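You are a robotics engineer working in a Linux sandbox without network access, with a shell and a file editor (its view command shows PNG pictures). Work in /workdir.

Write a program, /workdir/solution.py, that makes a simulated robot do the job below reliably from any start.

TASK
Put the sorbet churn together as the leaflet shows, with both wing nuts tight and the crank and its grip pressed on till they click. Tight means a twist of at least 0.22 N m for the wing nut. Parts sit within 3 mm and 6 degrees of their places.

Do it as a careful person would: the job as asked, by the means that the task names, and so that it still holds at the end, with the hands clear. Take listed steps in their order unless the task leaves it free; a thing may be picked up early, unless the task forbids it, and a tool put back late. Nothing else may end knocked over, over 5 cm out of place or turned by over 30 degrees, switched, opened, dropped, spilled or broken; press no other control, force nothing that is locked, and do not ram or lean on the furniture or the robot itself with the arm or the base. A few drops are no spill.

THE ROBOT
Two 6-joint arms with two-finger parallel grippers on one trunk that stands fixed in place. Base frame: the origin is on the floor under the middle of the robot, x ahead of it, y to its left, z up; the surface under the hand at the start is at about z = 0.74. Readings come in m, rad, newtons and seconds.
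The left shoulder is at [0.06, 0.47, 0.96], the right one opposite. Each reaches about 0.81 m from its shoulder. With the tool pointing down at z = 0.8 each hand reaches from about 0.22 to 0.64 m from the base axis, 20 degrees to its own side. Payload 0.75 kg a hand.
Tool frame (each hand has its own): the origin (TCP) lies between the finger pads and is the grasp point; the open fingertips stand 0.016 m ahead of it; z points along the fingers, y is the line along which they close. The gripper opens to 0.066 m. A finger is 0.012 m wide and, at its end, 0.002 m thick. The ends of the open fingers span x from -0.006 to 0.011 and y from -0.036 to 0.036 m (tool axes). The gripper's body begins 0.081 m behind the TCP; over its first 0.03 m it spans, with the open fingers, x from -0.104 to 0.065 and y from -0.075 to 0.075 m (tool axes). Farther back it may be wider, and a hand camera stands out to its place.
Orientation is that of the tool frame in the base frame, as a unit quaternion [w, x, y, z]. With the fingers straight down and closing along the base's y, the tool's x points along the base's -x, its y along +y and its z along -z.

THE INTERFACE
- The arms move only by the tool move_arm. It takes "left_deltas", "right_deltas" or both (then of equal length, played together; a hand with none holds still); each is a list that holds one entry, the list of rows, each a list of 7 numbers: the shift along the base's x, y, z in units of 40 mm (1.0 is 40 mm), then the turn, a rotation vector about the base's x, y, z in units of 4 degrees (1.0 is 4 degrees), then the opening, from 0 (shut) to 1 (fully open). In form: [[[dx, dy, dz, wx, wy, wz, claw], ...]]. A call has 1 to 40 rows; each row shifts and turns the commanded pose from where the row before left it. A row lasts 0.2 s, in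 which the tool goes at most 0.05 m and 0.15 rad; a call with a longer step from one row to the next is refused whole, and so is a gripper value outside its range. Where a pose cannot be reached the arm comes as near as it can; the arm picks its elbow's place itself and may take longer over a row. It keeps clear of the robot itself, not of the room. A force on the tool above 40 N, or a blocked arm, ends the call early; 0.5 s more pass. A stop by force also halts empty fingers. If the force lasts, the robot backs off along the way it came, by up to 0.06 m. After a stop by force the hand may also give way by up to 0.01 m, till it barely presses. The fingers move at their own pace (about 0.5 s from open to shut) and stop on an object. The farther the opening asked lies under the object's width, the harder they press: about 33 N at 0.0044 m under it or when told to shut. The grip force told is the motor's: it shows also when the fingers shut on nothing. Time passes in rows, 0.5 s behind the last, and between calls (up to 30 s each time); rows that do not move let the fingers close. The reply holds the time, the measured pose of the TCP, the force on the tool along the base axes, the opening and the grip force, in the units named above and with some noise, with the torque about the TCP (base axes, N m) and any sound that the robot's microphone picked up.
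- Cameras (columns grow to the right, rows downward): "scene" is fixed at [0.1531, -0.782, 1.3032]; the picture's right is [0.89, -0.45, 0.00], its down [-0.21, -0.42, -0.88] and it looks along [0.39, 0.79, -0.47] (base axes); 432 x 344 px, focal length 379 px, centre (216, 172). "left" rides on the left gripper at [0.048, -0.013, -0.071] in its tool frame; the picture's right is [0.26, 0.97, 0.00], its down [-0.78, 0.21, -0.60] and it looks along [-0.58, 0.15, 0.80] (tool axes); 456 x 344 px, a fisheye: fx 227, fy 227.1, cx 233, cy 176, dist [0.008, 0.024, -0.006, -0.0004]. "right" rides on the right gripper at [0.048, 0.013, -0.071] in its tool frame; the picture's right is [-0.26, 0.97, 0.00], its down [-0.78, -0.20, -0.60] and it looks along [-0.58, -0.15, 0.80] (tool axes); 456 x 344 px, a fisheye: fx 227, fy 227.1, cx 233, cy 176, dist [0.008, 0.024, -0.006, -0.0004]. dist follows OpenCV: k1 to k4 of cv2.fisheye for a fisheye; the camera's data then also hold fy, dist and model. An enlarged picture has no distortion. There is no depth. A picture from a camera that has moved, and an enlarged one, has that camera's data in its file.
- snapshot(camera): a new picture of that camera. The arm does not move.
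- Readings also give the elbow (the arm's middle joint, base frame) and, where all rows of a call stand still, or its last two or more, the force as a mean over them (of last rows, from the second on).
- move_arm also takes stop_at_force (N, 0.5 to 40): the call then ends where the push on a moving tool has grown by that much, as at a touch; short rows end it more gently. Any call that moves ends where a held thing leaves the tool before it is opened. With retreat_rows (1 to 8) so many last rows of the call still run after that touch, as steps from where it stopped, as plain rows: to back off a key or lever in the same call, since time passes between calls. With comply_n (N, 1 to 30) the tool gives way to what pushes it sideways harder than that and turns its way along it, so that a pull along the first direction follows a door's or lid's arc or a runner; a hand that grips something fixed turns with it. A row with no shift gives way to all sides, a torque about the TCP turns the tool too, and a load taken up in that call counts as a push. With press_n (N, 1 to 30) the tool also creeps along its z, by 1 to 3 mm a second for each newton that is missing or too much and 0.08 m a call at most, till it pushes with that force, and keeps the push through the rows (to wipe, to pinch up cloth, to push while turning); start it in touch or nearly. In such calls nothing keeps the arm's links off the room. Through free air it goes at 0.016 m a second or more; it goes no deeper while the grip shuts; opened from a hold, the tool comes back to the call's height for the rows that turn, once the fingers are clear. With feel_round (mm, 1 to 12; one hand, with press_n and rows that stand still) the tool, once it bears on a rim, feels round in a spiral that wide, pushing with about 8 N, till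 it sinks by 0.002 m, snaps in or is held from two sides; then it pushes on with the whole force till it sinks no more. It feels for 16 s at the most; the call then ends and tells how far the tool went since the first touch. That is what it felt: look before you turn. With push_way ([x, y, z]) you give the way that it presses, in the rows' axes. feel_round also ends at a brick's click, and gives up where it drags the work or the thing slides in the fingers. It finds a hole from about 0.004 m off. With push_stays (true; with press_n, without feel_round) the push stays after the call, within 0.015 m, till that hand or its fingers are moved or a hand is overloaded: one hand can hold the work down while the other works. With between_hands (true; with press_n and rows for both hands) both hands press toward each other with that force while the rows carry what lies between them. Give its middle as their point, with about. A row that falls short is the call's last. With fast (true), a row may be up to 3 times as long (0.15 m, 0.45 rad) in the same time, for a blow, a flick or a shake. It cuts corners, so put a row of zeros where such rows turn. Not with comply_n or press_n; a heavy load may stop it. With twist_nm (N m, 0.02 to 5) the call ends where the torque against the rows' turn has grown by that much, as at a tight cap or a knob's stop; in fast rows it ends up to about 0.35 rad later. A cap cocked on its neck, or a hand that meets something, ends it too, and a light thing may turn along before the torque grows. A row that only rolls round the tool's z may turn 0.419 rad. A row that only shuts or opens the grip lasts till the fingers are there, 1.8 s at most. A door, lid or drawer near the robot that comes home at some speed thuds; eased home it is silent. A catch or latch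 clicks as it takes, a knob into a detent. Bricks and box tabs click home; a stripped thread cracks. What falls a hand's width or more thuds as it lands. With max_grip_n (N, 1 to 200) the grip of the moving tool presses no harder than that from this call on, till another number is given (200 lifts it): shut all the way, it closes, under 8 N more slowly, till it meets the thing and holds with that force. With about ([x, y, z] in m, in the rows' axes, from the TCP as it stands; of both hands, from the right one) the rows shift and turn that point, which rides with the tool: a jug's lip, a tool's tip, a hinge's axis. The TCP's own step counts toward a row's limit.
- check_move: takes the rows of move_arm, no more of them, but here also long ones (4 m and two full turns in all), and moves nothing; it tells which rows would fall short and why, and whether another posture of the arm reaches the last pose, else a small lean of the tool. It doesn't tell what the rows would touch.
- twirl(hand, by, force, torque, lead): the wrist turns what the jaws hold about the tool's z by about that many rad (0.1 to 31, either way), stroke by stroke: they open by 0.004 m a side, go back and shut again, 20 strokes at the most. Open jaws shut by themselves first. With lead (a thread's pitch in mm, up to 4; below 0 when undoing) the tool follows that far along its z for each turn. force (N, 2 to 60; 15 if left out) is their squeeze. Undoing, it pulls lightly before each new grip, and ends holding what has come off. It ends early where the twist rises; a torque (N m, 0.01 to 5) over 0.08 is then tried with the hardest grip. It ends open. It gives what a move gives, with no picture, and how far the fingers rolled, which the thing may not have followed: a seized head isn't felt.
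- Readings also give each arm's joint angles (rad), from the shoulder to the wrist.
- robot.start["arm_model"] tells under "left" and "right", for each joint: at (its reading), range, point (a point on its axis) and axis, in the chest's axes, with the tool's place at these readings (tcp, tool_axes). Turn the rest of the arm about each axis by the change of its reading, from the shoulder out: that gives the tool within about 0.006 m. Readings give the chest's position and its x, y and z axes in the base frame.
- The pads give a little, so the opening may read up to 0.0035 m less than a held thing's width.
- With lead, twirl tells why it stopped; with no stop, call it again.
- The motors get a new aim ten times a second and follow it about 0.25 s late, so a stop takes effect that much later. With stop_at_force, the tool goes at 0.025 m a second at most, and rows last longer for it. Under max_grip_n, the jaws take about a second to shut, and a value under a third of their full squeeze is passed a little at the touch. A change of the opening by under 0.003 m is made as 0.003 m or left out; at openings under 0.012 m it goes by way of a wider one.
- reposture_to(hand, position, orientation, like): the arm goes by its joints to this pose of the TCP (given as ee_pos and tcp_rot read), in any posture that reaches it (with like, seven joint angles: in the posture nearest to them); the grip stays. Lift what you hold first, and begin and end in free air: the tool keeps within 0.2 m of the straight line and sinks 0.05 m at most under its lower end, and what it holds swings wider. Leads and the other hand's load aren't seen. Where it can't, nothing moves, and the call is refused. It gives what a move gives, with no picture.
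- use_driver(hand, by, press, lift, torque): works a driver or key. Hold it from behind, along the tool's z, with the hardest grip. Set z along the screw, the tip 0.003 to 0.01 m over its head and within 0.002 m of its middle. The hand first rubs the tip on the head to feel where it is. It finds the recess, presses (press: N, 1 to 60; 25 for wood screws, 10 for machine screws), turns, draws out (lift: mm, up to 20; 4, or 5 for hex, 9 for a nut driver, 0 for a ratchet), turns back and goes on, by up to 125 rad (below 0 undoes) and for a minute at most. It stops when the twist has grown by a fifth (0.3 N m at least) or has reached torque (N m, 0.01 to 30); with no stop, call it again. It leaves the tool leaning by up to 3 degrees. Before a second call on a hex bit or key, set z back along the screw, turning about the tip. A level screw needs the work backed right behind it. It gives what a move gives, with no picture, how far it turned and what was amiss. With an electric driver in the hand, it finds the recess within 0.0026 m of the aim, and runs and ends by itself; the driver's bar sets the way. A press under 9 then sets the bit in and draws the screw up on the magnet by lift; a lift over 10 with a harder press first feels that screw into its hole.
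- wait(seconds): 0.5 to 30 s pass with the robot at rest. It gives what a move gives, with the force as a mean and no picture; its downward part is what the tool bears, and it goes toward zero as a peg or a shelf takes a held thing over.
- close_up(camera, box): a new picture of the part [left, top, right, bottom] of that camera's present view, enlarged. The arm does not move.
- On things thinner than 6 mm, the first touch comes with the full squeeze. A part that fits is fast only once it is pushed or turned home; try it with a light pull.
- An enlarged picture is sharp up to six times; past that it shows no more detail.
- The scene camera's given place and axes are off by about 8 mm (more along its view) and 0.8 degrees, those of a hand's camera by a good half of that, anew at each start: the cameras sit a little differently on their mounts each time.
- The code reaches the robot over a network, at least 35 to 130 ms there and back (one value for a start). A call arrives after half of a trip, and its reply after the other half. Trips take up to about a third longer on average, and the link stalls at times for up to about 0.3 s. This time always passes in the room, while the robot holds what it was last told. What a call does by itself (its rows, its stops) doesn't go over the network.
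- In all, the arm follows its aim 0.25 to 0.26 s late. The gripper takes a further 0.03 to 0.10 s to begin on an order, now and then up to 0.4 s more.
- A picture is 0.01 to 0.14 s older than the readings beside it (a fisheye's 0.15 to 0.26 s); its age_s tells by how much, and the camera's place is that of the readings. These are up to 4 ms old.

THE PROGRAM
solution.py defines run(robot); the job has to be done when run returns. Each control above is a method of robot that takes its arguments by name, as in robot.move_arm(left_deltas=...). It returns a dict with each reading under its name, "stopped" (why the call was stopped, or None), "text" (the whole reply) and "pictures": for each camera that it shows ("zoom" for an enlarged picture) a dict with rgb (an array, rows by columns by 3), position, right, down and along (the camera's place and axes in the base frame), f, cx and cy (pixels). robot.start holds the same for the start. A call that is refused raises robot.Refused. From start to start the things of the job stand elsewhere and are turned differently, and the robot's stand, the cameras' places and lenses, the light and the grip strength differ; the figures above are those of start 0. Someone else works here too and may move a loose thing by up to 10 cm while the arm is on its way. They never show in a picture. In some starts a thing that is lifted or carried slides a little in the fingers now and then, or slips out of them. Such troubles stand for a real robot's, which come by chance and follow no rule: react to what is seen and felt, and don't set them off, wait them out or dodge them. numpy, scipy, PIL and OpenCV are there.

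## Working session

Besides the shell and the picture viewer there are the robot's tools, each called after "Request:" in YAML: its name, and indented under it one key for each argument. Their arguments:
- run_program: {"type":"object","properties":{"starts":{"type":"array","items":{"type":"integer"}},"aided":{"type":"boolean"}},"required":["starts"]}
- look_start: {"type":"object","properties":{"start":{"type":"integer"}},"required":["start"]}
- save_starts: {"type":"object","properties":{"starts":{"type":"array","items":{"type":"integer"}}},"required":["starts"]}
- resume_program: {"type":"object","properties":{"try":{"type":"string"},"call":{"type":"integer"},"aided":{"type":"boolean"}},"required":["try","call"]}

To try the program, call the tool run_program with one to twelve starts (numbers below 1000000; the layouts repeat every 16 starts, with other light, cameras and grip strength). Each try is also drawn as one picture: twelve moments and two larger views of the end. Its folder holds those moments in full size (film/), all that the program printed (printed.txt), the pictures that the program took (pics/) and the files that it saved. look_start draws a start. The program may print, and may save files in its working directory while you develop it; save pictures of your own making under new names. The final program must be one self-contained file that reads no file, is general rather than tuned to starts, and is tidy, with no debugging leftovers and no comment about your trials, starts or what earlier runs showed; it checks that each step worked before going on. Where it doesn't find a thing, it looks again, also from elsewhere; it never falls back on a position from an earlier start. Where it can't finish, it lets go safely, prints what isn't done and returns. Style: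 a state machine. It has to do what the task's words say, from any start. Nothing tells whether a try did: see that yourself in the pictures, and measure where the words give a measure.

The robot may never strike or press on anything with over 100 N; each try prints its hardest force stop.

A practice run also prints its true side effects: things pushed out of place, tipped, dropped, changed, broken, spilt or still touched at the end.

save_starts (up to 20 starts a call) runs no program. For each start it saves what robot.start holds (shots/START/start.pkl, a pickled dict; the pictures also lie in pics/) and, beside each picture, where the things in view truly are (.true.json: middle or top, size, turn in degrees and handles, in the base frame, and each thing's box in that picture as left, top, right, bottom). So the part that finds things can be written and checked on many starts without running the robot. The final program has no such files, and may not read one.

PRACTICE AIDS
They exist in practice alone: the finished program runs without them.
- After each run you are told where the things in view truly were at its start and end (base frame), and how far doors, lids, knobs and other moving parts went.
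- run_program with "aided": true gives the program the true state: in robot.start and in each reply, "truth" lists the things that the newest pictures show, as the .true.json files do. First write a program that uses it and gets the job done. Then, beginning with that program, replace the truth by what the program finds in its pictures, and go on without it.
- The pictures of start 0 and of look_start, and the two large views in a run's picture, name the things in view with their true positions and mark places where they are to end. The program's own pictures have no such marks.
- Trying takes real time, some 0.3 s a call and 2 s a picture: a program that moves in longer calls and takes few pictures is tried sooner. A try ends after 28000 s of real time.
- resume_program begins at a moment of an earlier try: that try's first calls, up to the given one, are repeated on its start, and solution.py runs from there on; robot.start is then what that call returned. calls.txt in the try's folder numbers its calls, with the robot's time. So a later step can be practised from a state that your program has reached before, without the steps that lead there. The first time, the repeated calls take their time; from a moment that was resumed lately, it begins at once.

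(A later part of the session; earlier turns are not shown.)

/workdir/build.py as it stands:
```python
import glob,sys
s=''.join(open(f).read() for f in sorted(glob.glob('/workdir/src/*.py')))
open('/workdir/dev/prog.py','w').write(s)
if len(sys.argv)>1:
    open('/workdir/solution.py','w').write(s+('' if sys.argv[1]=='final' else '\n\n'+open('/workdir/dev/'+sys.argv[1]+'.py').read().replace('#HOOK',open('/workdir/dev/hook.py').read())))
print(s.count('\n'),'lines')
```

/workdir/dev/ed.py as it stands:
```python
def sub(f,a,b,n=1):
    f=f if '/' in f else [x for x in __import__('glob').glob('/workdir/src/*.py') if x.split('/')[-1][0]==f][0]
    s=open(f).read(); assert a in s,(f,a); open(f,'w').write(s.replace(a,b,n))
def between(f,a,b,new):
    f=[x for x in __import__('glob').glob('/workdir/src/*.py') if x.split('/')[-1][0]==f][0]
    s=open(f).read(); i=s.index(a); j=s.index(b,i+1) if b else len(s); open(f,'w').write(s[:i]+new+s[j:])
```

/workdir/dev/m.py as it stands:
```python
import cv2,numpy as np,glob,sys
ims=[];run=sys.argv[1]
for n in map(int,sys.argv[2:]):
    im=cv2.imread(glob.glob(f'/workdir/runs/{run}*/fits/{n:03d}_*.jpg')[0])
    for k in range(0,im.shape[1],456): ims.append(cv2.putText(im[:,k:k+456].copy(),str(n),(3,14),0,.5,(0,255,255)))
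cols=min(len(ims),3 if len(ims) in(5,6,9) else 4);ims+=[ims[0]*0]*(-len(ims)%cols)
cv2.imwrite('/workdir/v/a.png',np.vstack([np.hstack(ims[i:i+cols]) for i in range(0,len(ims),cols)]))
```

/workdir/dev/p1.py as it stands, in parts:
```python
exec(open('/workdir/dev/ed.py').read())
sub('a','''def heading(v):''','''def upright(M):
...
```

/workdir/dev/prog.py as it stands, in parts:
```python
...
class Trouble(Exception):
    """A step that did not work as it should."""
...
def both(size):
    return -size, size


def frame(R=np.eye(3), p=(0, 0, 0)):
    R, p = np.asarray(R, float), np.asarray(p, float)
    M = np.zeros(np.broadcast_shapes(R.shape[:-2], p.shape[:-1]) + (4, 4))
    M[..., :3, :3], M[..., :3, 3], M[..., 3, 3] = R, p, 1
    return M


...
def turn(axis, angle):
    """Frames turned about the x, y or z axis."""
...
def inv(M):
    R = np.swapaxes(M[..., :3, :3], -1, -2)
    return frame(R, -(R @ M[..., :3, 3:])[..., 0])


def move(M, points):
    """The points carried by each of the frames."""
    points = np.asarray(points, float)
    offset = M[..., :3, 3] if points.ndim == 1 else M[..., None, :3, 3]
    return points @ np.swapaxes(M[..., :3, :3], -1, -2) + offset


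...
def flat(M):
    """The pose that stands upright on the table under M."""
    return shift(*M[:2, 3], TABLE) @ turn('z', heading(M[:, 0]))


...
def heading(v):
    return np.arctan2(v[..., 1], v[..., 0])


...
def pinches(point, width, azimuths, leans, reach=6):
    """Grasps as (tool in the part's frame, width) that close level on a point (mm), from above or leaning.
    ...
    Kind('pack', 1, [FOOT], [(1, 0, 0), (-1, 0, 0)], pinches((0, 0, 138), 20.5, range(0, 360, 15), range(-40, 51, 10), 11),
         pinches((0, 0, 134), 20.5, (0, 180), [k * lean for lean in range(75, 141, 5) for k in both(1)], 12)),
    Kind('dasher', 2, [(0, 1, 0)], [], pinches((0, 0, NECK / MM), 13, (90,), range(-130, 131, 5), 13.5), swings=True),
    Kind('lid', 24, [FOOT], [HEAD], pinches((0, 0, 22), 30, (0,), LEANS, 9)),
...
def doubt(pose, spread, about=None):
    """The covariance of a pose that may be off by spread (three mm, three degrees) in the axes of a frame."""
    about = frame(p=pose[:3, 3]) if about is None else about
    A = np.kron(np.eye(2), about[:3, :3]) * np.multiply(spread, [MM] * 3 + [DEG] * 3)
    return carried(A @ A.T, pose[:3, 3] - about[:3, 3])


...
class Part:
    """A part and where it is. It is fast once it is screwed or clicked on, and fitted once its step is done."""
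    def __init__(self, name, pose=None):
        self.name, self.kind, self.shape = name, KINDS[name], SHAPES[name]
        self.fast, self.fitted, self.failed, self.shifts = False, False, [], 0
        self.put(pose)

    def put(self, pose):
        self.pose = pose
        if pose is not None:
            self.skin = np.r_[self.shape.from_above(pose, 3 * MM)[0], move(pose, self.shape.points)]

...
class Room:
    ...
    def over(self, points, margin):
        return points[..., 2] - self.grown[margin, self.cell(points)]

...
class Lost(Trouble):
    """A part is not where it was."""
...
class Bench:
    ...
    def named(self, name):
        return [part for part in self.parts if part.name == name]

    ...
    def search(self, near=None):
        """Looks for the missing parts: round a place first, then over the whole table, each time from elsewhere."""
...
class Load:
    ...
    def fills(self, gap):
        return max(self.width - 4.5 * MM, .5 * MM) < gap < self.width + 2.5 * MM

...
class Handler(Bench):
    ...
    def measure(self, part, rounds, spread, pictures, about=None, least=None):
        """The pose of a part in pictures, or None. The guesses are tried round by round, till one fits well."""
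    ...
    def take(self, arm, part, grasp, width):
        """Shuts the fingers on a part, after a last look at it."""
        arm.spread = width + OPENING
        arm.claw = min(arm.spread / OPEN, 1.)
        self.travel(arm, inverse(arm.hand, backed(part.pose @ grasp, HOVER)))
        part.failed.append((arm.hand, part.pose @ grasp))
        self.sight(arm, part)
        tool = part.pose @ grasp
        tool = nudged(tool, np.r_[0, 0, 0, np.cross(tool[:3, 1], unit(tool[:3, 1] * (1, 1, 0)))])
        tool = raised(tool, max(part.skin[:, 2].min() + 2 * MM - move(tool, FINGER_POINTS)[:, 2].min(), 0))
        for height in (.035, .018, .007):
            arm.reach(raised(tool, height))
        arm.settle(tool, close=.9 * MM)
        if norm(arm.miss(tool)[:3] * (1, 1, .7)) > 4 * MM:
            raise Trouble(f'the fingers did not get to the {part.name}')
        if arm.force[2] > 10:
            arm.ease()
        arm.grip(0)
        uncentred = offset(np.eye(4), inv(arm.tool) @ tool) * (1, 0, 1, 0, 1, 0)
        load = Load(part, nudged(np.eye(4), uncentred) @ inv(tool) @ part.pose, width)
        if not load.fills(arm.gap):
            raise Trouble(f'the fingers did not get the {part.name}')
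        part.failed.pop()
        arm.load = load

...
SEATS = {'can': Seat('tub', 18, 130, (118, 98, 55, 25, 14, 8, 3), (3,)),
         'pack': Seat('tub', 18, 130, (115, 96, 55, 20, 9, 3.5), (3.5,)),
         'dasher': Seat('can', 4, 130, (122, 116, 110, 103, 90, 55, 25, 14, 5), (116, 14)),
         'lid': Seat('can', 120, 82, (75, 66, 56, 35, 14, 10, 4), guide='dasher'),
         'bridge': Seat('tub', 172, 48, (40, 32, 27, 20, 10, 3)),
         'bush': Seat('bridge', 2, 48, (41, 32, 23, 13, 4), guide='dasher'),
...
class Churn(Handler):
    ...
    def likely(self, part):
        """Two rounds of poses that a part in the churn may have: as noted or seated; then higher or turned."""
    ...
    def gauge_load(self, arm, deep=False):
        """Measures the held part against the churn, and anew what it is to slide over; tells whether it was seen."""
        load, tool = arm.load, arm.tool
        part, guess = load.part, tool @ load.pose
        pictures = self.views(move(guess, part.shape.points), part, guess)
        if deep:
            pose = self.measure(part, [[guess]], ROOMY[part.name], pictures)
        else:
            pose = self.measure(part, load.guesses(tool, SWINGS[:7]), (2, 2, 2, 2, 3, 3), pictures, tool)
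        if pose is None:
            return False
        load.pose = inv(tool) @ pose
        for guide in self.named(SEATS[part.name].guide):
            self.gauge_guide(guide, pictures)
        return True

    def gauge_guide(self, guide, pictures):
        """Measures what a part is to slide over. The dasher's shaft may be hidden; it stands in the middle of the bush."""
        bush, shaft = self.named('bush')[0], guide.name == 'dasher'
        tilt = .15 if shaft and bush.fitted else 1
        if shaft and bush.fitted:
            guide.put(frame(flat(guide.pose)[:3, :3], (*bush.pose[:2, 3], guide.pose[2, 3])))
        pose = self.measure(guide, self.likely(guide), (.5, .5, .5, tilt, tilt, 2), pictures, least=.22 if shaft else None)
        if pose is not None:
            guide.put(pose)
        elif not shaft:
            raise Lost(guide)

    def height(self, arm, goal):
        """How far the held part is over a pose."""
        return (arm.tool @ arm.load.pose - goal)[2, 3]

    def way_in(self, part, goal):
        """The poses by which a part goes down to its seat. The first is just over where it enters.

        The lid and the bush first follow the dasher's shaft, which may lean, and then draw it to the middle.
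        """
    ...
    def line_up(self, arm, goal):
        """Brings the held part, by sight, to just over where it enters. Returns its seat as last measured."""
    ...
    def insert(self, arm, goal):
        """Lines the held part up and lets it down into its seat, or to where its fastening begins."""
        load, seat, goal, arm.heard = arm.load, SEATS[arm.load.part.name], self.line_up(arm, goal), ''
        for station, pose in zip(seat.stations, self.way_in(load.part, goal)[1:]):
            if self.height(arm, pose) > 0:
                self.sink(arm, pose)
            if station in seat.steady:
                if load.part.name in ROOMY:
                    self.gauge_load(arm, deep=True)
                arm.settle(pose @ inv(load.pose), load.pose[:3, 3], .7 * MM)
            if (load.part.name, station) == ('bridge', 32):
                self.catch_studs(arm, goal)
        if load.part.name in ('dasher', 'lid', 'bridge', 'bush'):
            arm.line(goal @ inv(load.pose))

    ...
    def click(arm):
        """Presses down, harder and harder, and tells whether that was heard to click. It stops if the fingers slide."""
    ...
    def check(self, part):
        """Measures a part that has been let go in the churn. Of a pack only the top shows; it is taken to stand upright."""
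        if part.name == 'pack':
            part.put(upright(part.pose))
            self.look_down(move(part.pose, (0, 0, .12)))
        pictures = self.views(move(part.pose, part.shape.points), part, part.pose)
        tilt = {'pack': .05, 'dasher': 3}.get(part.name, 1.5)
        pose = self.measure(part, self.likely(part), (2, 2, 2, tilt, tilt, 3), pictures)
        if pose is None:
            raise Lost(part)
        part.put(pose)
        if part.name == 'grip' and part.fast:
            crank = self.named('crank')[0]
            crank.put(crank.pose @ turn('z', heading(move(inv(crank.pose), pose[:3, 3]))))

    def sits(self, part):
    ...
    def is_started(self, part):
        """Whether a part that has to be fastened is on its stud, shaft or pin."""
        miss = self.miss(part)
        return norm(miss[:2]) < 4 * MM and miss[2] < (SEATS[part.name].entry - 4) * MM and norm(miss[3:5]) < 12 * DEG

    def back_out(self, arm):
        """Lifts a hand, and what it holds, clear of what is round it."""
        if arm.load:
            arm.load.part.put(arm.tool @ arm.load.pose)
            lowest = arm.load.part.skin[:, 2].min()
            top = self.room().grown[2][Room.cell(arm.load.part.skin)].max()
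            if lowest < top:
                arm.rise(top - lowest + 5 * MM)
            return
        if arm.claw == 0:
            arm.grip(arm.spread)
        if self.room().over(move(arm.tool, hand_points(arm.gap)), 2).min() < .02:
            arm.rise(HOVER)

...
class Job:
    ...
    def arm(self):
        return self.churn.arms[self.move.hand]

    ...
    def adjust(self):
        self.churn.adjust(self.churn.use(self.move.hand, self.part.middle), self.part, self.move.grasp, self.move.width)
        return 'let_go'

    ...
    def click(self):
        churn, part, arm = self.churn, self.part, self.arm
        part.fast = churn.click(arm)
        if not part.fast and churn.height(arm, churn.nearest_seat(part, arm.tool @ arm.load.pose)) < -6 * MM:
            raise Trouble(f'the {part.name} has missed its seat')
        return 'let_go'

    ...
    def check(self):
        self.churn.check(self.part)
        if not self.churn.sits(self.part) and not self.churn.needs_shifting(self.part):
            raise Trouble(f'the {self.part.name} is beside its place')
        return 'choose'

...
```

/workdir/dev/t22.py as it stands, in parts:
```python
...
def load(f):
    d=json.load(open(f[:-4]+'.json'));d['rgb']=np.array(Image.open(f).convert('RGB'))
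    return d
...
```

```bash
cd /workdir; cat > v/t3.py <<'E'
import glob,re
for f in sorted(glob.glob('/workdir/runs/04[2-6]_*/log.txt')):
    t=f.split('/')[-2];part=None;out=[]
    for l in open(f):
        if l.startswith('== '):
            w=l.split();state=w[1]
            if state=='pick': part=w[2]
            if state=='push_home': out.append('PUSH:'+part)
        if 'feel_round' in l:
            m=re.search(r'touch: \[(.*?)\]',l);out.append(part+(str([round(float(x)*1e3,1) for x in m[1].split(',')]) if m else '?'))
        if 'TROUBLE' in l and out and any(k in l for k in('go in','missed','beside','click')): out.append('T:'+' '.join(l.split()[3:6]))
    if out: print(t,*out)
E
python3 v/t3.py | cut -c1-220
```

```text
042_start17 pack? bridge[-0.4, 2.1, -26.2]
042_start26 bridge[-3.1, 3.9, -26.1] crank[0.0, 2.7, -14.8]
044_start32 bridge[-2.5, 3.3, -26.0] T:crank has missed grip[-0.5, -1.0, -11.7] T:grip is beside
044_start33 bridge[1.3, 1.6, -25.7] grip[-1.5, -1.8, -23.2]
044_start34 can[1.5, 3.9, -0.9] T:can does not can[1.7, 3.3, -0.9] T:can does not can[-0.4, -0.3, -1.1] T:can does not T:pack is beside T:pack is beside T:pack is beside
044_start36 can[-1.5, -0.7, -0.7] bridge[1.3, 1.6, -25.7] PUSH:grip PUSH:grip
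044_start37 bridge[2.0, 2.0, -25.9]
044_start40 dasher? grip[2.0, -2.7, -15.5]
044_start45 grip[1.0, -3.1, -23.2]
044_start46 bridge[1.5, -0.1, -2.3] T:bridge does not
045_start49 grip[2.7, -3.1, -21.6]
045_start50 grip[-0.7, -2.3, -8.3] T:grip has missed
045_start53 bridge[0.2, -0.6, -25.0]
046_start65 grip[-1.5, -0.2, -22.4]
046_start67 crank[-4.4, -3.3, -3.7]
046_start71 grip[-0.4, -1.4, -12.3]
```

```bash
cd /workdir; n=$(grep -n 'grip is beside' runs/046_start68/log.txt | cut -d: -f1); sed -n "$((n-42)),$((n+30))p" runs/046_start68/log.txt | grep -vE '^     miss|whole' | cut -c1-190
```

```text
#1242 t1691 move r  n1 d[-7.6 -0.9  7.8] p[ 353.8 -137.6 1024.6] F[15.5, 7.4, -1.9] T0.2 q1.04 gap24.0 
#1243 t1692 move r  n1 d[-1.   0.1 -3.6] p[ 352.7 -137.7 1022.2] F[15.8, 6.0, -1.9] T0.21 q1.04 gap24.0 
  fit732 #1246 grip q0.57 d[-0.5 -0.2  0.1 -0.2 -0.1 -0.2] sd[0.2 0.3 0.2 0.2 0.2 1.6] at[ 335.7 -145.8  991.5] y139.7
  fit733 #1246 crank q0.55 d[-0.   0.1  0.1 -0.  -0.1  0.1] sd[0.1 0.2 0.2 0.3 0.3 0.2] at[382.3 -89.9 945.1] y-129.6
  fit734 #1246 crank q0.54 d[-0.4 -0.1  0.3 -0.2 -1.   0.1] sd[0.1 0.2 0.2 0.3 0.3 0.2] at[382.3 -90.  945. ] y-129.6
#1247 t1695 move r  n1 d[  3.1   1.4 -14.5] p[ 352.6 -138.4 1015.1] F[-11.5, -5.5, 1.0] T-0.25 q1.03 gap24.0 
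#1248 t1696 move r  n1 d[0.8 1.3 1.6] p[ 352.7 -136.9 1015.2] F[-12.6, -5.8, -1.4] T-0.15 q1.02 gap24.0 
#1249 t1697 move r  n1 d[ 1.  -1.1  6.8] p[ 353.  -136.5 1015.6] F[0.8, 0.1, -3.8] T0.2 q1.02 gap24.0 
#1250 t1698 move r  n1 d[-1.1 -1.6 -4.9] p[ 352.8 -137.2 1013.3] F[8.8, 4.3, -0.1] T0.27 q1.01 gap24.0 
#1251 t1699 move r  n1 d[  1.2   0.  -14.5] p[ 353.5 -136.7 1007.7] F[2.2, 1.0, 4.4] T0.16 q1.00 gap24.0 
#1252 t1700 move r  n1 d[-0.2 -0.9 -9.7] p[ 352.8 -137.  1003.5] F[0.9, 0.5, 10.7] T0.1 q0.99 gap23.5 
#1253 t1700 move r  n1 d[ 0.6 -0.6 -5.1] p[ 352.9 -137.1 1000.2] F[-2.2, -2.7, 12.1] T0.14 q0.98 gap22.4 
== click #1253 cpu226
#1254 t1702 move r {'press_n': 7, 'push_way': [0, 0, -1]} n5 d[0. 0. 0.] p[ 352.9 -137.8  999.5] F[-0.3, -1.7, 9.4] T0.13 q0.98 gap22.1 
#1255 t1704 move r {'press_n': 13, 'push_way': [0, 0, -1]} n5 d[0. 0. 0.] p[ 353.3 -137.7  992.9] F[0.3, -2.5, 13.6] T0.26 q0.96 gap21.9 
#1256 t1705 move r {'press_n': 18, 'push_way': [0, 0, -1]} n5 d[0. 0. 0.] p[ 353.  -137.8  988. ] F[-3.0, -4.9, 18.6] T0.37 q0.94 gap20.0 
#1257 t1706 move r  n2 d[0.  0.  8.6] p[ 353.  -137.9  988. ] F[-2.1, -3.3, 10.0] T-0.13 q0.95 gap20.0 
#1258 t1707 move r  n2 d[0.  0.  5.2] p[ 352.8 -138.3  987.9] F[-3.5, -1.8, 4.9] T-0.23 q0.96 gap20.0 
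== let_go #1258 cpu226
#1259 t1708 move r  n1 d[0. 0. 0.] p[ 353.4 -139.6  985.2] F[-4.5, -3.2, 1.5] T0.06 q0.96 gap38.1 
#1260 t1710 move r  n6 d[-1.5  0.3 72.3] p[ 354.8 -138.6 1044.8] F[3.5, 1.0, -6.1] T0.0 q1.10 gap38.1 
#1261 t1711 move r  n1 d[0. 0. 0.] p[ 354.7 -138.  1047.2] F[6.8, 3.8, -3.6] T-0.05 q1.10 gap65.9 
== check #1261 cpu226
  fit739 #1264 grip q0.14 d[-0.1 -2.8 -3.9  2.   4.3  0.9] sd[0.3 0.4 0.2 0.4 0.4 2.5] at[ 335.1 -148.9  954.7] y141.2
  fit740 #1264 grip q0.58 d[ 7.4 -5.9  0.2  0.5 -0.4  0.2] sd[0.2 0.3 0.2 0.2 0.2 1.9] at[ 343.9 -151.3  954.3] y140.6
  CHECK grip miss[ 7.4 -5.9  0.2  0.5 -0.4  0.2] mid[ 343.7 -151.5  981.8] tub[382.7 -89.8] y140.1 truth[('grip', [0.352, -0.149, 0.982], -28.0, 1)][('tub', [0.391, -0.086, 0.839], -39.0, 0)
  TROUBLE check the grip is beside its place
== recover #1264 cpu228
#1265 t1719 move l  n18 d[-153.7  493.3   40.3] p[ 196.9  687.6 1144.9] F[1.1, 0.9, -5.4] T-0.04 q-0.01 gap65.6 
#1266 t1722 move r  n12 d[-14.2 -40.6  29.8] p[ 342.2 -178.1 1082.4] F[10.4, 7.3, 4.0] T0.07 q0.69 gap65.9 
#1270 t1734 move l  n18 d[ 153.3 -492.3  -39.3] p[ 348.6  197.  1111.7] F[1.9, -0.4, 5.1] T-0.15 q-0.26 gap65.6 
#1271 t1736 move r  n2 d[-24.8 -33.3  49.6] p[ 316.6 -210.1 1127.9] F[0.8, 2.2, -3.2] T-0.16 q0.61 gap65.9 
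  fit758 #1275 grip q0.62 d[ 7.2 -6.  -0.1  0.6 -0.3 -0.2] sd[0.2 0.2 0.2 0.2 0.2 1.8] at[ 343.5 -152.3  953.4] y140.5
  fit759 #1275 grip q0.62 d[ 7.2 -6.  -0.1  0.6 -0.3 -0.2] sd[0.2 0.2 0.2 0.2 0.2 1.8] at[ 343.5 -152.3  953.4] y140.5
  CHECK grip miss[ 7.2 -6.  -0.1  0.6 -0.3 -0. ] mid[ 343.4 -152.6  980.9] tub[381.2 -89.7] y140.2 truth[('grip', [0.352, -0.149, 0.982], -28.0, 1)][('tub', [0.391, -0.086, 0.839], -39.0, 0)
== choose #1275 cpu237
== pick grip right cost0.0 lean1/0 [ 343.5 -152.3]->[ 336.3 -146.3] #1275 cpu238
#1276 t1743 move r  n11 d[ 32.6  73.7 -95.5] p[ 345.9 -139.8 1039.4] F[-7.9, -9.9, -5.5] T-0.04 q-0.07 gap38.1 
  fit760 #1278 grip q0.46 d[-0.7  0.3  1.7 -0.3  0.  -0.2] sd[0.2 0.2 0.3 0.3 0.2 2.6] at[ 342.8 -152.   955.2] y140.4
#1279 t1745 move r  n1 d[  1.1  -0.3 -17.5] p[ 346.9 -138.3 1026.3] F[-0.8, 0.6, 4.7] T-0.03 q-0.08 gap38.1 
```

```bash
cd /workdir; cat > v/e.py <<'E'
exec(open('/workdir/dev/ed.py').read())
between('h',"        for guide in self.named(SEATS[part.name].guide):","    def height(self",'''        for guide in self.named(SEATS[part.name].guide):
            self.gauge_guide(guide, pictures, part.tries > 2)
        return True

    def gauge_guide(self, guide, pictures, in_doubt=False):
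        """Measures what a part is to slide over.

        The dasher's shaft may be hidden; it stands in the middle of the bush. Its turn hardly shows, and is sought
        anew only if that is in doubt.
        """
        bush, shaft = self.named('bush')[0], guide.name == 'dasher'
        tilt = .15 if shaft and bush.fitted else 1
        if shaft and bush.fitted:
            guide.put(frame(flat(guide.pose)[:3, :3], (*bush.pose[:2, 3], guide.pose[2, 3])))
        rounds = self.likely(guide)
        if shaft:
            rounds = [np.concatenate(rounds[:1 + in_doubt])]
        pose = self.measure(guide, rounds, (.5, .5, .5, tilt, tilt, 2), pictures, least=.22 if shaft else None)
        if pose is not None:
            guide.put(pose)
        elif not shaft:
            raise Lost(guide)

''')
sub('h',"""        load, seat, goal, arm.heard = arm.load, SEATS[arm.load.part.name], self.line_up(arm, goal), ''
""","""        load, seat, goal, arm.heard = arm.load, SEATS[arm.load.part.name], self.line_up(arm, goal), ''
        load.part.tries += 1
""")
sub('e',"self.fast, self.fitted, self.failed, self.shifts = False, False, [], 0","self.fast, self.fitted, self.failed, self.tries, self.shifts = False, False, [], 0, 0")
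sub('h',"part.tries > 2","part.tries > 1")
sub('h',"""        if part.name == 'grip' and part.fast:
            crank = self.named('crank')[0]
            crank.put(crank.pose @ turn('z', heading(move(inv(crank.pose), pose[:3, 3]))))
""","""        if part.name == 'grip':
            crank = self.named('crank')[0]
            if part.fast:
                crank.put(crank.pose @ turn('z', heading(move(inv(crank.pose), pose[:3, 3]))))
            else:
                self.gauge_guide(crank, pictures)
""")
sub('h',"""    def back_out(self, arm):""","""    def has_caught(self, arm):
        \"\"\"Whether the held part, which may have slid in the fingers, is seen to be on its shaft or pin.\"\"\"
        part = arm.load.part
        part.put(arm.tool @ arm.load.pose)
        try:
            self.check(part)
        except Lost:
            return False
        arm.load.pose = inv(arm.tool) @ part.pose
        return self.is_started(part)

    def back_out(self, arm):""")
between('i',"        churn, part, arm = self.churn, self.part, self.arm\n        part.fast = churn.click(arm)","        return 'let_go'","""        self.part.fast = self.churn.click(self.arm)
        if not self.part.fast and not self.churn.has_caught(self.arm):
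            raise Trouble(f'the {self.part.name} has missed its seat')
""")
sub('g',"""        if not load.fills(arm.gap):
            raise Trouble(f'the fingers did not get the {part.name}')
""","""        if not load.fills(arm.gap):
            raise Trouble(f'the fingers did not get the {part.name}') if len(part.failed) % 2 else Lost(part)
""")
E
python3 v/e.py; cat >> dev/hook.py <<'E'
Part.tries=0
E
cat > dev/cfg.py <<'E'
def stop(job): return sum(job.mishaps.values())>5 or all(p.fitted for p in job.churn.named('pack'))
E
python3 build.py e2; echo "046_start66 415" > resume.txt; ls runs/046_start66/ck | sort -n | tr '\n' ' '; grep -n '' runs/046_start66/calls.txt | sed -n 413,418p | cut -c1-150
```

```text
2471 lines
0.pkl 117.pkl 120.pkl 130.pkl 142.pkl 152.pkl 163.pkl 173.pkl 184.pkl 194.pkl 205.pkl 215.pkl 275.pkl 286.pkl 316.pkl 319.pkl 322.pkl 333.pkl 352.pkl 355.pkl 362.pkl 373.pkl 396.pkl 399.pkl 406.pkl 415.pkl 427.pkl 439.pkl 470.pkl 473.pkl 482.pkl 492.pkl 494.pkl 502.pkl 504.pkl 513.pkl 515.pkl 526.pkl 528.pkl 536.pkl 538.pkl 547.pkl 549.pkl 558.pkl 413:413 573.6 s move_arm
414:414 574.8 s move_arm
415:415 577.0 s move_arm
416:416 578.0 s move_arm
417:417 579.8 s move_arm
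418:418 584.4 s move_arm
```

```bash
cd /workdir; cat > v/e.py <<'E'
exec(open('/workdir/dev/ed.py').read())
sub('h',"self.gauge_guide(guide, pictures, part.tries > 1)","self.gauge_guide(guide, pictures, part.name == 'crank' and part.tries > 1)")
E
python3 v/e.py; python3 build.py e2
```

```text
2471 lines
```

Request:
resume_program:
  try: "046_start66"
  call: 415
  aided: true

```text
start 66: the program ran to its end; ended at 705 s after 93 calls; force stops 0; side effects: churn pack1 is still touched; picture: runs/047_start66/film.png
truly, at the start (base frame, m): churn tub middle [0.518, 0.066, 0.839], turned -89.0 degrees; churn can middle [0.293, -0.095, 0.804], turned -162.0 degrees; cold pack middle [0.462, -0.13, 0.814], turned 93.0 degrees; cold pack middle [0.297, 0.035, 0.814], turned -94.0 degrees; cold pack middle [0.299, -0.192, 0.814], turned -5.0 degrees; cold pack middle [0.325, 0.171, 0.814], turned 135.0 degrees; dasher middle [0.511, 0.398, 0.747], turned -78.0 degrees; can lid middle [0.563, -0.179, 0.755], turned -173.0 degrees; churn bridge middle [0.482, 0.287, 0.749], turned -177.0 degrees; brass bush middle [0.361, -0.305, 0.751], turned -2.0 degrees; wing nut middle [0.487, -0.384, 0.751], turned -166.0 degrees; wing nut middle [0.551, -0.277, 0.751], turned 4.0 degrees; crank middle [0.477, -0.333, 0.751], turned 179.0 degrees; crank grip middle [0.618, -0.351, 0.754], turned -83.0 degrees
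truly, at the end (base frame, m): churn tub middle [0.369, -0.086, 0.839], turned -38.0 degrees; churn can middle [0.369, -0.085, 0.822], turned 179.0 degrees; cold pack middle [0.616, -0.509, 0.759], turned 28.0 degrees; cold pack middle [0.308, -0.094, 0.832], turned -83.0 degrees; cold pack middle [0.377, -0.148, 0.832], turned 7.0 degrees; cold pack middle [0.361, -0.025, 0.832], turned -173.0 degrees; dasher middle [0.511, 0.398, 0.747], turned -78.0 degrees; can lid middle [0.563, -0.179, 0.755], turned -173.0 degrees; churn bridge middle [0.482, 0.287, 0.749], turned -177.0 degrees; brass bush middle [0.361, -0.305, 0.751], turned -2.0 degrees; wing nut middle [0.487, -0.384, 0.751], turned -166.0 degrees; wing nut middle [0.551, -0.277, 0.751], turned 4.0 degrees; crank middle [0.477, -0.333, 0.751], turned 179.0 degrees; crank grip middle [0.618, -0.351, 0.754], turned -83.0 degrees; small yellow t-shirt middle [0.793, -0.581, 0.772], its own corners (two of the hem, then the upper outer ends) [[0.714, -0.586, 0.741], [0.786, -0.577, 0.741], [0.842, -0.679, 0.741], [0.738, -0.504, 0.741]], the middle of its top edge [0.877, -0.603, 0.745], 20% lying open; folded blue t-shirt middle [0.431, -0.555, 0.771], turned -89.0 degrees
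pick: something is in the way of the right hand
pick: something is in the way of the right hand
pick: something is in the way of the right hand
pick: something is in the way of the right hand
```

```bash
cd /workdir; grep -nE '^== |TROUBLE' runs/047_start66/log.txt | cut -c1-150 | tail -22; n=$(grep -n 'TROUBLE pick' runs/047_start66/log.txt | head -1| cut -d: -f1); sed -n "$((n-12)),$((n))p" runs/047_start66/log.txt | cut -c1-170; f=$(grep -E 'fit[0-9]+ #.* pack' runs/047_start66/log.txt | tail -4 | awk '{sub("fit","",$1);print $1}' | tr '\n' ' '); python3 dev/m.py 047_start66 $f
```

```text
20:== choose #427 cpu7
21:== pick pack left cost1.7 lean30/30 [327.5 174.9]->[358.9 -18.2] #427 cpu7
36:== insert #438 cpu7
76:== let_go #464 cpu10
81:== check #467 cpu10
94:== choose #476 cpu12
95:== choose #476 cpu12
96:== pick pack right cost3.6 lean29/29 [ 582.4 -448.5]->[ 582.4 -448.5] #476 cpu12
107:  TROUBLE pick something is in the way of the right hand
108:== recover #483 cpu13
113:== choose #485 cpu13
114:== pick pack right cost3.6 lean30/30 [ 581.8 -447.1]->[ 581.8 -447.1] #485 cpu13
125:  TROUBLE pick something is in the way of the right hand
126:== recover #492 cpu13
131:== choose #494 cpu13
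132:== pick pack right cost5.5 lean29/29 [ 581.8 -446.4]->[ 581.8 -446.4] #494 cpu13
141:  TROUBLE pick something is in the way of the right hand
142:== recover #500 cpu13
145:== choose #501 cpu14
146:== pick pack right cost5.4 lean30/30 [ 579.7 -443.4]->[ 579.7 -443.4] #501 cpu14
157:  TROUBLE pick something is in the way of the right hand
158:== recover #508 cpu14
== choose #476 cpu12
== pick pack right cost3.6 lean29/29 [ 582.4 -448.5]->[ 582.4 -448.5] #476 cpu12
#477 t660 move r  n20 d[ 258.9 -482.8 -225.1] p[ 625.8 -542.1  811. ] F[3.6, -1.1, 4.4] T-0.2 q1.31 gap36.0 
  fit30 #479 pack q0.59 d[-0.6  1.4 -2.1 -0.4 -0.6  0.2] sd[0.3 0.3 0.5 0.3 0.3 0.2] at[ 581.8 -447.1  752. ] y78.5
#480 t662 move r  n2 d[ 22.4 -18.5 -10.3] p[ 644.2 -557.7  795.1] F[-14.5, 0.3, 4.0] T-0.18 q1.29 gap36.0 
     miss[ 0.4 -2.9  2.2 -0.  -0.1 -0.3] want[-1.6  4.5 -5.4] got[-1.3  4.5 -5.1] lead[-0.1  1.   0.3]>[-0.1  1.1 -0.3]
#481 t662 move r  n1 d[  0.2  -3.  -14.8] p[ 644.4 -560.1  780.7] F[-16.1, 0.6, 4.5] T-0.11 q1.30 gap36.0 
     miss[ 0.2 -0.6 -0.4 -0.1 -0.2 -0.3] want[-0.3  1.7 -0.3] got[-0.3  1.6 -0.2] lead[-0.1  1.1 -0.3]>[-0.1  1.1 -0.3]
#482 t664 move r  n1 d[  0.1  -0.6 -11.4] p[ 647.3 -563.   774.7] F[-12.5, 0.0, 8.4] T-0.2 q1.32 gap36.0 
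     miss[-2.7  2.2 -5.3  0.   0.8  0.2] want[-0.   1.3 -0.2] got[-0.2  0.9 -0.4] lead[-0.1  1.1 -0.3]>[-0.1  1.1 -0.3]
#483 t664 move r  n1 d[ -3.6   5.3 -13.5] p[ 649.4 -565.9  771.5] F[-6.2, -1.0, 12.8] T-0.2 q1.33 gap35.8 
     miss[-4.8  5.1 -9.1  0.4  1.3  0.2] want[0.2 1.2 0.1] got[-0.2  0.6 -0.4] lead[-0.1  1.1 -0.3]>[-0.1  1.1 -0.3]
  TROUBLE pick something is in the way of the right hand
```

View /workdir/v/a.png

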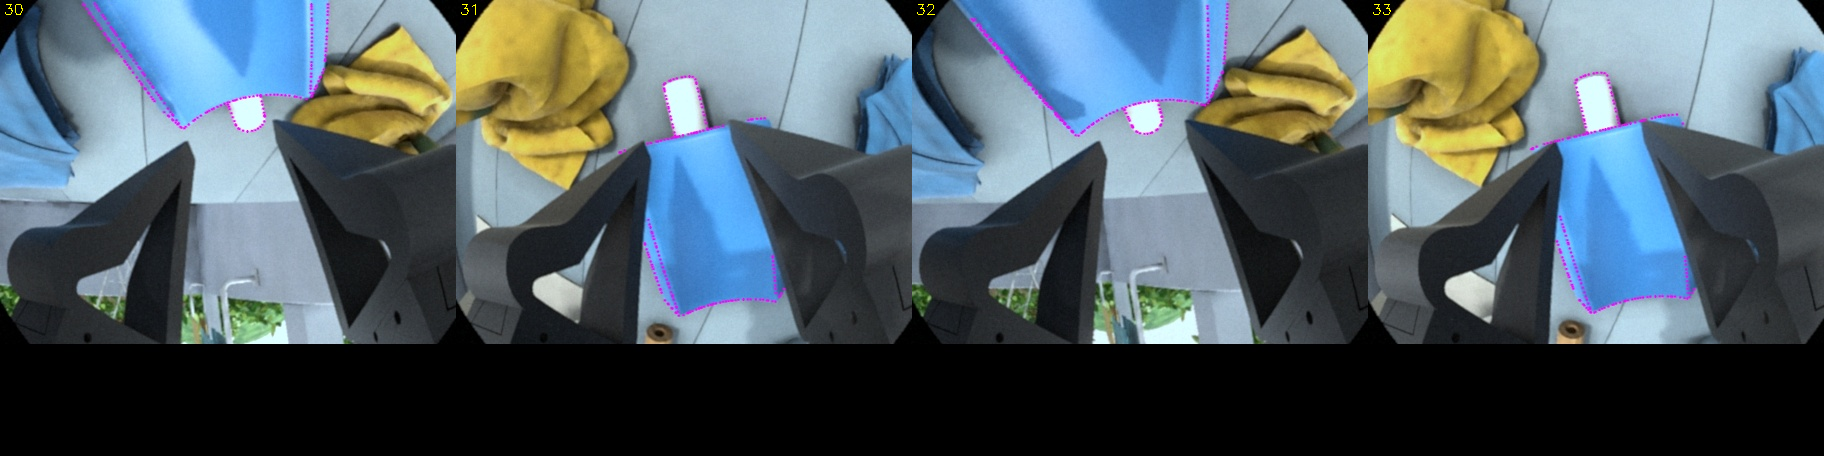

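```bash
cd /workdir; cat > v/e.py <<'E'
exec(open('/workdir/dev/ed.py').read())
sub('b',"""         pinches((0, 0, 134), 20.5, (0, 180), [k * lean for lean in range(75, 141, 5) for k in both(1)], 12)),
""","""         [g for lean in range(75, 126, 5) for g in pinches((0, 0, max(133, 85 + .47 * lean)), 20.5, (0, 180), both(lean), 12)]),
""")
E
python3 v/e.py; python3 build.py e2; echo "047_start66 476" > resume.txt; head -3 runs/047_start66/calls.txt; tail -1 runs/047_start66/calls.txt
```

```text
2471 lines
1 4.8 s move_arm
2 6.9 s move_arm
3 8.0 s wait
508 705.3 s move_arm
```

```bash
cd /workdir; cat > dev/cfg.py <<'E'
def prep(job): job.state='choose'
def stop(job): return sum(job.mishaps.values())>3 or all(p.fitted for p in job.churn.named('pack'))
E
```

```text
(no output)
```

Request:
resume_program:
  try: "047_start66"
  call: 476
  aided: true

```text
start 66: the program ran to its end; ended at 680 s after 18 calls; force stops 0; side effects: churn pack1 is still touched; picture: runs/048_start66/film.png
truly, at the start (base frame, m): churn tub middle [0.518, 0.066, 0.839], turned -89.0 degrees; churn can middle [0.293, -0.095, 0.804], turned -162.0 degrees; cold pack middle [0.462, -0.13, 0.814], turned 93.0 degrees; cold pack middle [0.297, 0.035, 0.814], turned -94.0 degrees; cold pack middle [0.299, -0.192, 0.814], turned -5.0 degrees; cold pack middle [0.325, 0.171, 0.814], turned 135.0 degrees; dasher middle [0.511, 0.398, 0.747], turned -78.0 degrees; can lid middle [0.563, -0.179, 0.755], turned -173.0 degrees; churn bridge middle [0.482, 0.287, 0.749], turned -177.0 degrees; brass bush middle [0.361, -0.305, 0.751], turned -2.0 degrees; wing nut middle [0.487, -0.384, 0.751], turned -166.0 degrees; wing nut middle [0.551, -0.277, 0.751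], turned 4.0 degrees; crank middle [0.477, -0.333, 0.751], turned 179.0 degrees; crank grip middle [0.618, -0.351, 0.754], turned -83.0 degrees
truly, at the end (base frame, m): churn tub middle [0.369, -0.086, 0.839], turned -38.0 degrees; churn can middle [0.369, -0.085, 0.822], turned 179.0 degrees; cold pack middle [0.615, -0.51, 0.759], turned 28.0 degrees; cold pack middle [0.308, -0.094, 0.832], turned -83.0 degrees; cold pack middle [0.377, -0.148, 0.832], turned 7.0 degrees; cold pack middle [0.361, -0.025, 0.832], turned -173.0 degrees; dasher middle [0.511, 0.398, 0.747], turned -78.0 degrees; can lid middle [0.563, -0.179, 0.755], turned -173.0 degrees; churn bridge middle [0.482, 0.287, 0.749], turned -177.0 degrees; brass bush middle [0.361, -0.305, 0.751], turned -2.0 degrees; wing nut middle [0.487, -0.384, 0.751], turned -166.0 degrees; wing nut middle [0.551, -0.277, 0.751], turned 4.0 degrees; crank middle [0.477, -0.333, 0.751], turned 179.0 degrees; crank grip middle [0.618, -0.351, 0.754], turned -83.0 degrees; small yellow t-shirt middle [0.793, -0.581, 0.772], its own corners (two of the hem, then the upper outer ends) [[0.714, -0.586, 0.741], [0.786, -0.577, 0.741], [0.842, -0.679, 0.741], [0.738, -0.504, 0.741]], the middle of its top edge [0.877, -0.603, 0.745], 20% lying open; folded blue t-shirt middle [0.431, -0.555, 0.771], turned -89.0 degrees
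pick: something is in the way of the right hand
pick: something is in the way of the right hand
```

```bash
cd /workdir; cut -c1-170 runs/048_start66/log.txt | head -34; ls runs/048_start66/film; python3 - <<'E'
import cv2,glob,numpy as np
f=sorted(glob.glob('/workdir/runs/048_start66/film/*'))
im=cv2.imread('/workdir/runs/048_start66/film.png');print(im.shape)
E
```

```text
== choose #476 cpu1
== pick pack right cost3.7 lean34/34 [ 582.4 -448.5]->[ 582.4 -448.5] #476 cpu1
#477 t659 move r  n21 d[ 260.8 -487.4 -228.6] p[ 628.2 -546.   808. ] F[3.2, -0.2, 3.9] T-0.26 q1.42 gap36.0 
  fit1 #479 pack q0.60 d[ 0.6  3.1 -0.7 -0.4  0.1 -0.3] sd[0.3 0.3 0.5 0.3 0.2 0.2] at[ 583.  -445.5  753.4] y136.4
#480 t661 move r  n2 d[ 23.4 -21.8  -7.9] p[ 648.2 -565.9  794. ] F[-17.4, 0.4, 3.5] T0.17 q1.38 gap36.0 
     miss[ 0.7 -1.6  3.  -0.2 -0.3 -0.1] want[-2.1  4.9 -7.1] got[-2.   5.2 -7.1] lead[-0.1  1.   0.3]>[-0.1  1.1 -0.3]
#481 t662 move r  n1 d[  1.1  -1.4 -14. ] p[ 649.5 -567.   781. ] F[-12.4, 0.6, 4.4] T-0.21 q1.40 gap36.0 
     miss[-0.6 -0.6 -1.  -0.  -0.2 -0.2] want[-0.1  1.6 -0.1] got[-0.1  1.6 -0.4] lead[-0.1  1.1 -0.3]>[-0.1  1.1 -0.3]
#482 t663 move r  n1 d[ -3.   -0.7 -14.1] p[ 649.6 -568.   771.3] F[-8.0, 0.5, 6.7] T-0.24 q1.43 gap36.0 
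     miss[-0.8  0.3 -2.3  0.3  0.   0.1] want[-0.   1.3  0.1] got[ 0.   1.2 -0.2] lead[-0.1  1.1 -0.3]>[-0.1  1.1 -0.3]
#483 t664 move r  n1 d[ -3.6   0.3 -11.8] p[ 652.2 -570.2  768.9] F[2.8, 0.0, 10.9] T-0.15 q1.44 gap35.8 
     miss[-3.4  2.4 -6.9  0.5  1.  -0.6] want[-0.1  0.9  0.1] got[-0.2  0.2  0.4] lead[-0.1  1.1 -0.3]>[-0.1  1.1  0.3]
#484 t665 move r  n1 d[ 0.1  5.5 -3.5] p[ 652.4 -570.3  768.4] F[-10.6, -1.9, 13.6] T0.29 q1.42 gap35.8 
     miss[-3.6  2.5 -6.4  0.3  0.4 -0.4] want[ 0.2  0.7 -0.3] got[-0.1  0.4 -0.8] lead[-0.1  1.1  0.3]>[ 0.1  1.1 -0.3]
  TROUBLE pick something is in the way of the right hand
== recover #484 cpu2
#485 t666 move r  n6 d[ 5.8  0.3 77.1] p[ 646.1 -564.6  809.6] F[5.6, -0.9, -7.1] T0.24 q1.36 gap36.0 
     miss[ 6.3 -5.3 13.7 -1.1 -1.   1.3] want[ 0.  -5.9  0. ] got[ 0.4 -5.   0.6] lead[ 0.1  1.1 -0.3]>[ 0.1 -1.1  0.3]
#486 t668 move r  n2 d[ 9.8 -8.6 18.1] p[ 656.  -569.8  825.5] F[0.9, -0.4, -7.5] T0.09 q1.33 gap36.0 
     miss[-3.6 -0.3 -2.2 -0.2  0.6 -0.1] want[-0.4 -0.8 -0.6] got[-0.4 -0.7 -1.3] lead[ 0.1 -1.1  0.3]>[-0.1 -1.1 -0.3]
== choose #486 cpu2
== pick pack right cost3.7 lean34/34 [ 583.  -445.5]->[ 583.  -445.5] #486 cpu2
#487 t674 move r  n28 d[-30.4  32.3 -43.4] p[ 632.8 -539.6  807.5] F[3.3, -1.1, 3.6] T-0.07 q-1.74 gap36.0 
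  fit2 #489 pack q0.47 d[-2.2  0.1 -3.7  0.6 -0.  -1.1] sd[0.2 0.2 0.3 0.3 0.3 0.1] at[ 580.7 -445.4  749.8] y115.4
#490 t677 move r  n5 d[ 14.5 -32.  -12. ] p[ 641.9 -568.8  790.5] F[-15.4, 1.5, 4.7] T-0.25 q-1.75 gap36.0 
     miss[ 2.3  0.   1.6 -0.1 -0.8 -0.5] want[-2.8  3.3 -2.7] got[-2.9  3.2 -2.3] lead[0.1 1.  0.3]>[-0.1  1.1 -0.3]
#491 t678 move r  n1 d[  2.6   2.9 -15.5] p[ 643.8 -570.   775.2] F[-15.1, -0.2, 4.6] T-0.25 q-1.71 gap36.0 
     miss[ 0.4  1.1 -0.1  0.  -0.   0.3] want[ 0.1  2.  -0.5] got[ 0.   2.  -0.6] lead[-0.1  1.1 -0.3]>[ 0.1  1.1 -0.3]
#492 t679 move r  n1 d[  0.2   1.1 -11.1] p[ 645.6 -569.4  767.5] F[-12.8, -0.7, 6.5] T-0.23 q-1.70 gap36.2 
     miss[-1.4  0.4 -3.4  0.3  0.2  0.1] want[ 0.1  1.3 -0.1] got[ 0.1  1.1 -0.5] lead[ 0.1  1.1 -0.3]>[ 0.1  1.1 -0.3]
#493 t679 move r  n1 d[ -5.8  -1.7 -13.9] p[ 648.1 -572.2  764.9] F[4.3, -0.8, 10.9] T-0.18 q-1.70 gap36.0 
     miss[-3.9  3.1 -7.8  0.5  0.6 -0.8] want[-0.1  1.   0.2] got[-0.3  0.4 -0. ] lead[ 0.1  1.1 -0.3]>[-0.1  1.1  0.3]
#494 t680 move r  n1 d[-4.4  6.2 -7.9] p[ 648.1 -572.7  764.7] F[7.9, -2.4, 14.4] T0.01 q-1.69 gap36.0 
     miss[-3.9  3.6 -7.6  0.6  0.9 -0.7] want[0.3 0.6 0.2] got[ 0.  -0.1  0.3] lead[-0.1  1.1  0.3]>[0.1 1.1 0.3]
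00_575s.png
01_575s.png
02_605s.png
03_605s.png
04_605s.png
05_637s.png
06_637s.png
07_674s.png
08_674s.png
09_674s.png
10_680s.png
11_680s.png
(1000, 1280, 3)
```

View /workdir/runs/048_start66/film.png

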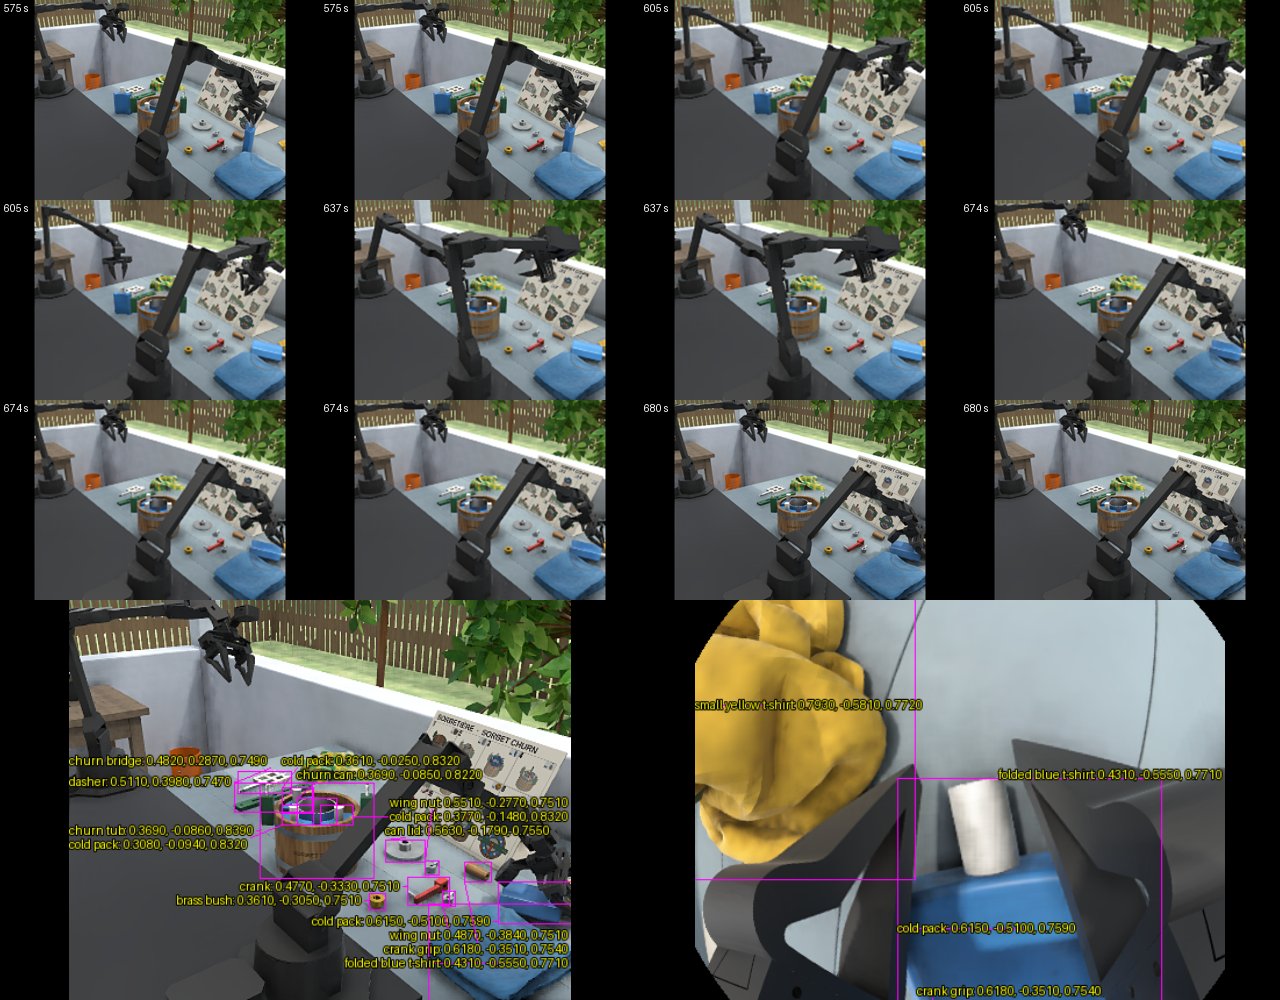

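```bash
cd /workdir; cat > v/e.py <<'E'
exec(open('/workdir/dev/ed.py').read())
sub('b',"""range(75, 126, 5) for g in pinches((0, 0, max(133, 85 + .47 * lean)), 20.5, (0, 180), both(lean), 12)]),
""","""range(75, 116, 5) for g in pinches((0, 0, max(134, 79 + .55 * lean)), 20.5, (0, 180), both(lean), 13)]),
""")
E
python3 v/e.py; python3 build.py e2
```

```text
2471 lines
```

Request:
resume_program:
  try: "047_start66"
  call: 476
  aided: true

```text
start 66: the program ran to its end; ended at 808 s after 125 calls; force stops 0; side effects: none; picture: runs/049_start66/film.png
truly, at the start (base frame, m): churn tub middle [0.518, 0.066, 0.839], turned -89.0 degrees; churn can middle [0.293, -0.095, 0.804], turned -162.0 degrees; cold pack middle [0.462, -0.13, 0.814], turned 93.0 degrees; cold pack middle [0.297, 0.035, 0.814], turned -94.0 degrees; cold pack middle [0.299, -0.192, 0.814], turned -5.0 degrees; cold pack middle [0.325, 0.171, 0.814], turned 135.0 degrees; dasher middle [0.511, 0.398, 0.747], turned -78.0 degrees; can lid middle [0.563, -0.179, 0.755], turned -173.0 degrees; churn bridge middle [0.482, 0.287, 0.749], turned -177.0 degrees; brass bush middle [0.361, -0.305, 0.751], turned -2.0 degrees; wing nut middle [0.487, -0.384, 0.751], turned -166.0 degrees; wing nut middle [0.551, -0.277, 0.751], turned 4.0 degrees; crank middle [0.477, -0.333, 0.751], turned 179.0 degrees; crank grip middle [0.618, -0.351, 0.754], turned -83.0 degrees
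truly, at the end (base frame, m): churn tub middle [0.369, -0.086, 0.839], turned -38.0 degrees; churn can middle [0.369, -0.085, 0.822], turned 179.0 degrees; cold pack middle [0.431, -0.077, 0.832], turned 98.0 degrees; cold pack middle [0.308, -0.094, 0.832], turned -83.0 degrees; cold pack middle [0.377, -0.148, 0.832], turned 7.0 degrees; cold pack middle [0.361, -0.025, 0.832], turned -173.0 degrees; dasher middle [0.511, 0.398, 0.747], turned -78.0 degrees; can lid middle [0.563, -0.179, 0.755], turned -173.0 degrees; churn bridge middle [0.482, 0.287, 0.749], turned -177.0 degrees; brass bush middle [0.361, -0.305, 0.751], turned -2.0 degrees; wing nut middle [0.487, -0.384, 0.751], turned -166.0 degrees; wing nut middle [0.551, -0.277, 0.751], turned 4.0 degrees; crank middle [0.477, -0.333, 0.751], turned 179.0 degrees; crank grip middle [0.618, -0.351, 0.754], turned -83.0 degrees; sorbet churn leaflet middle [0.786, -0.185, 0.873], turned -96.0 degrees
```

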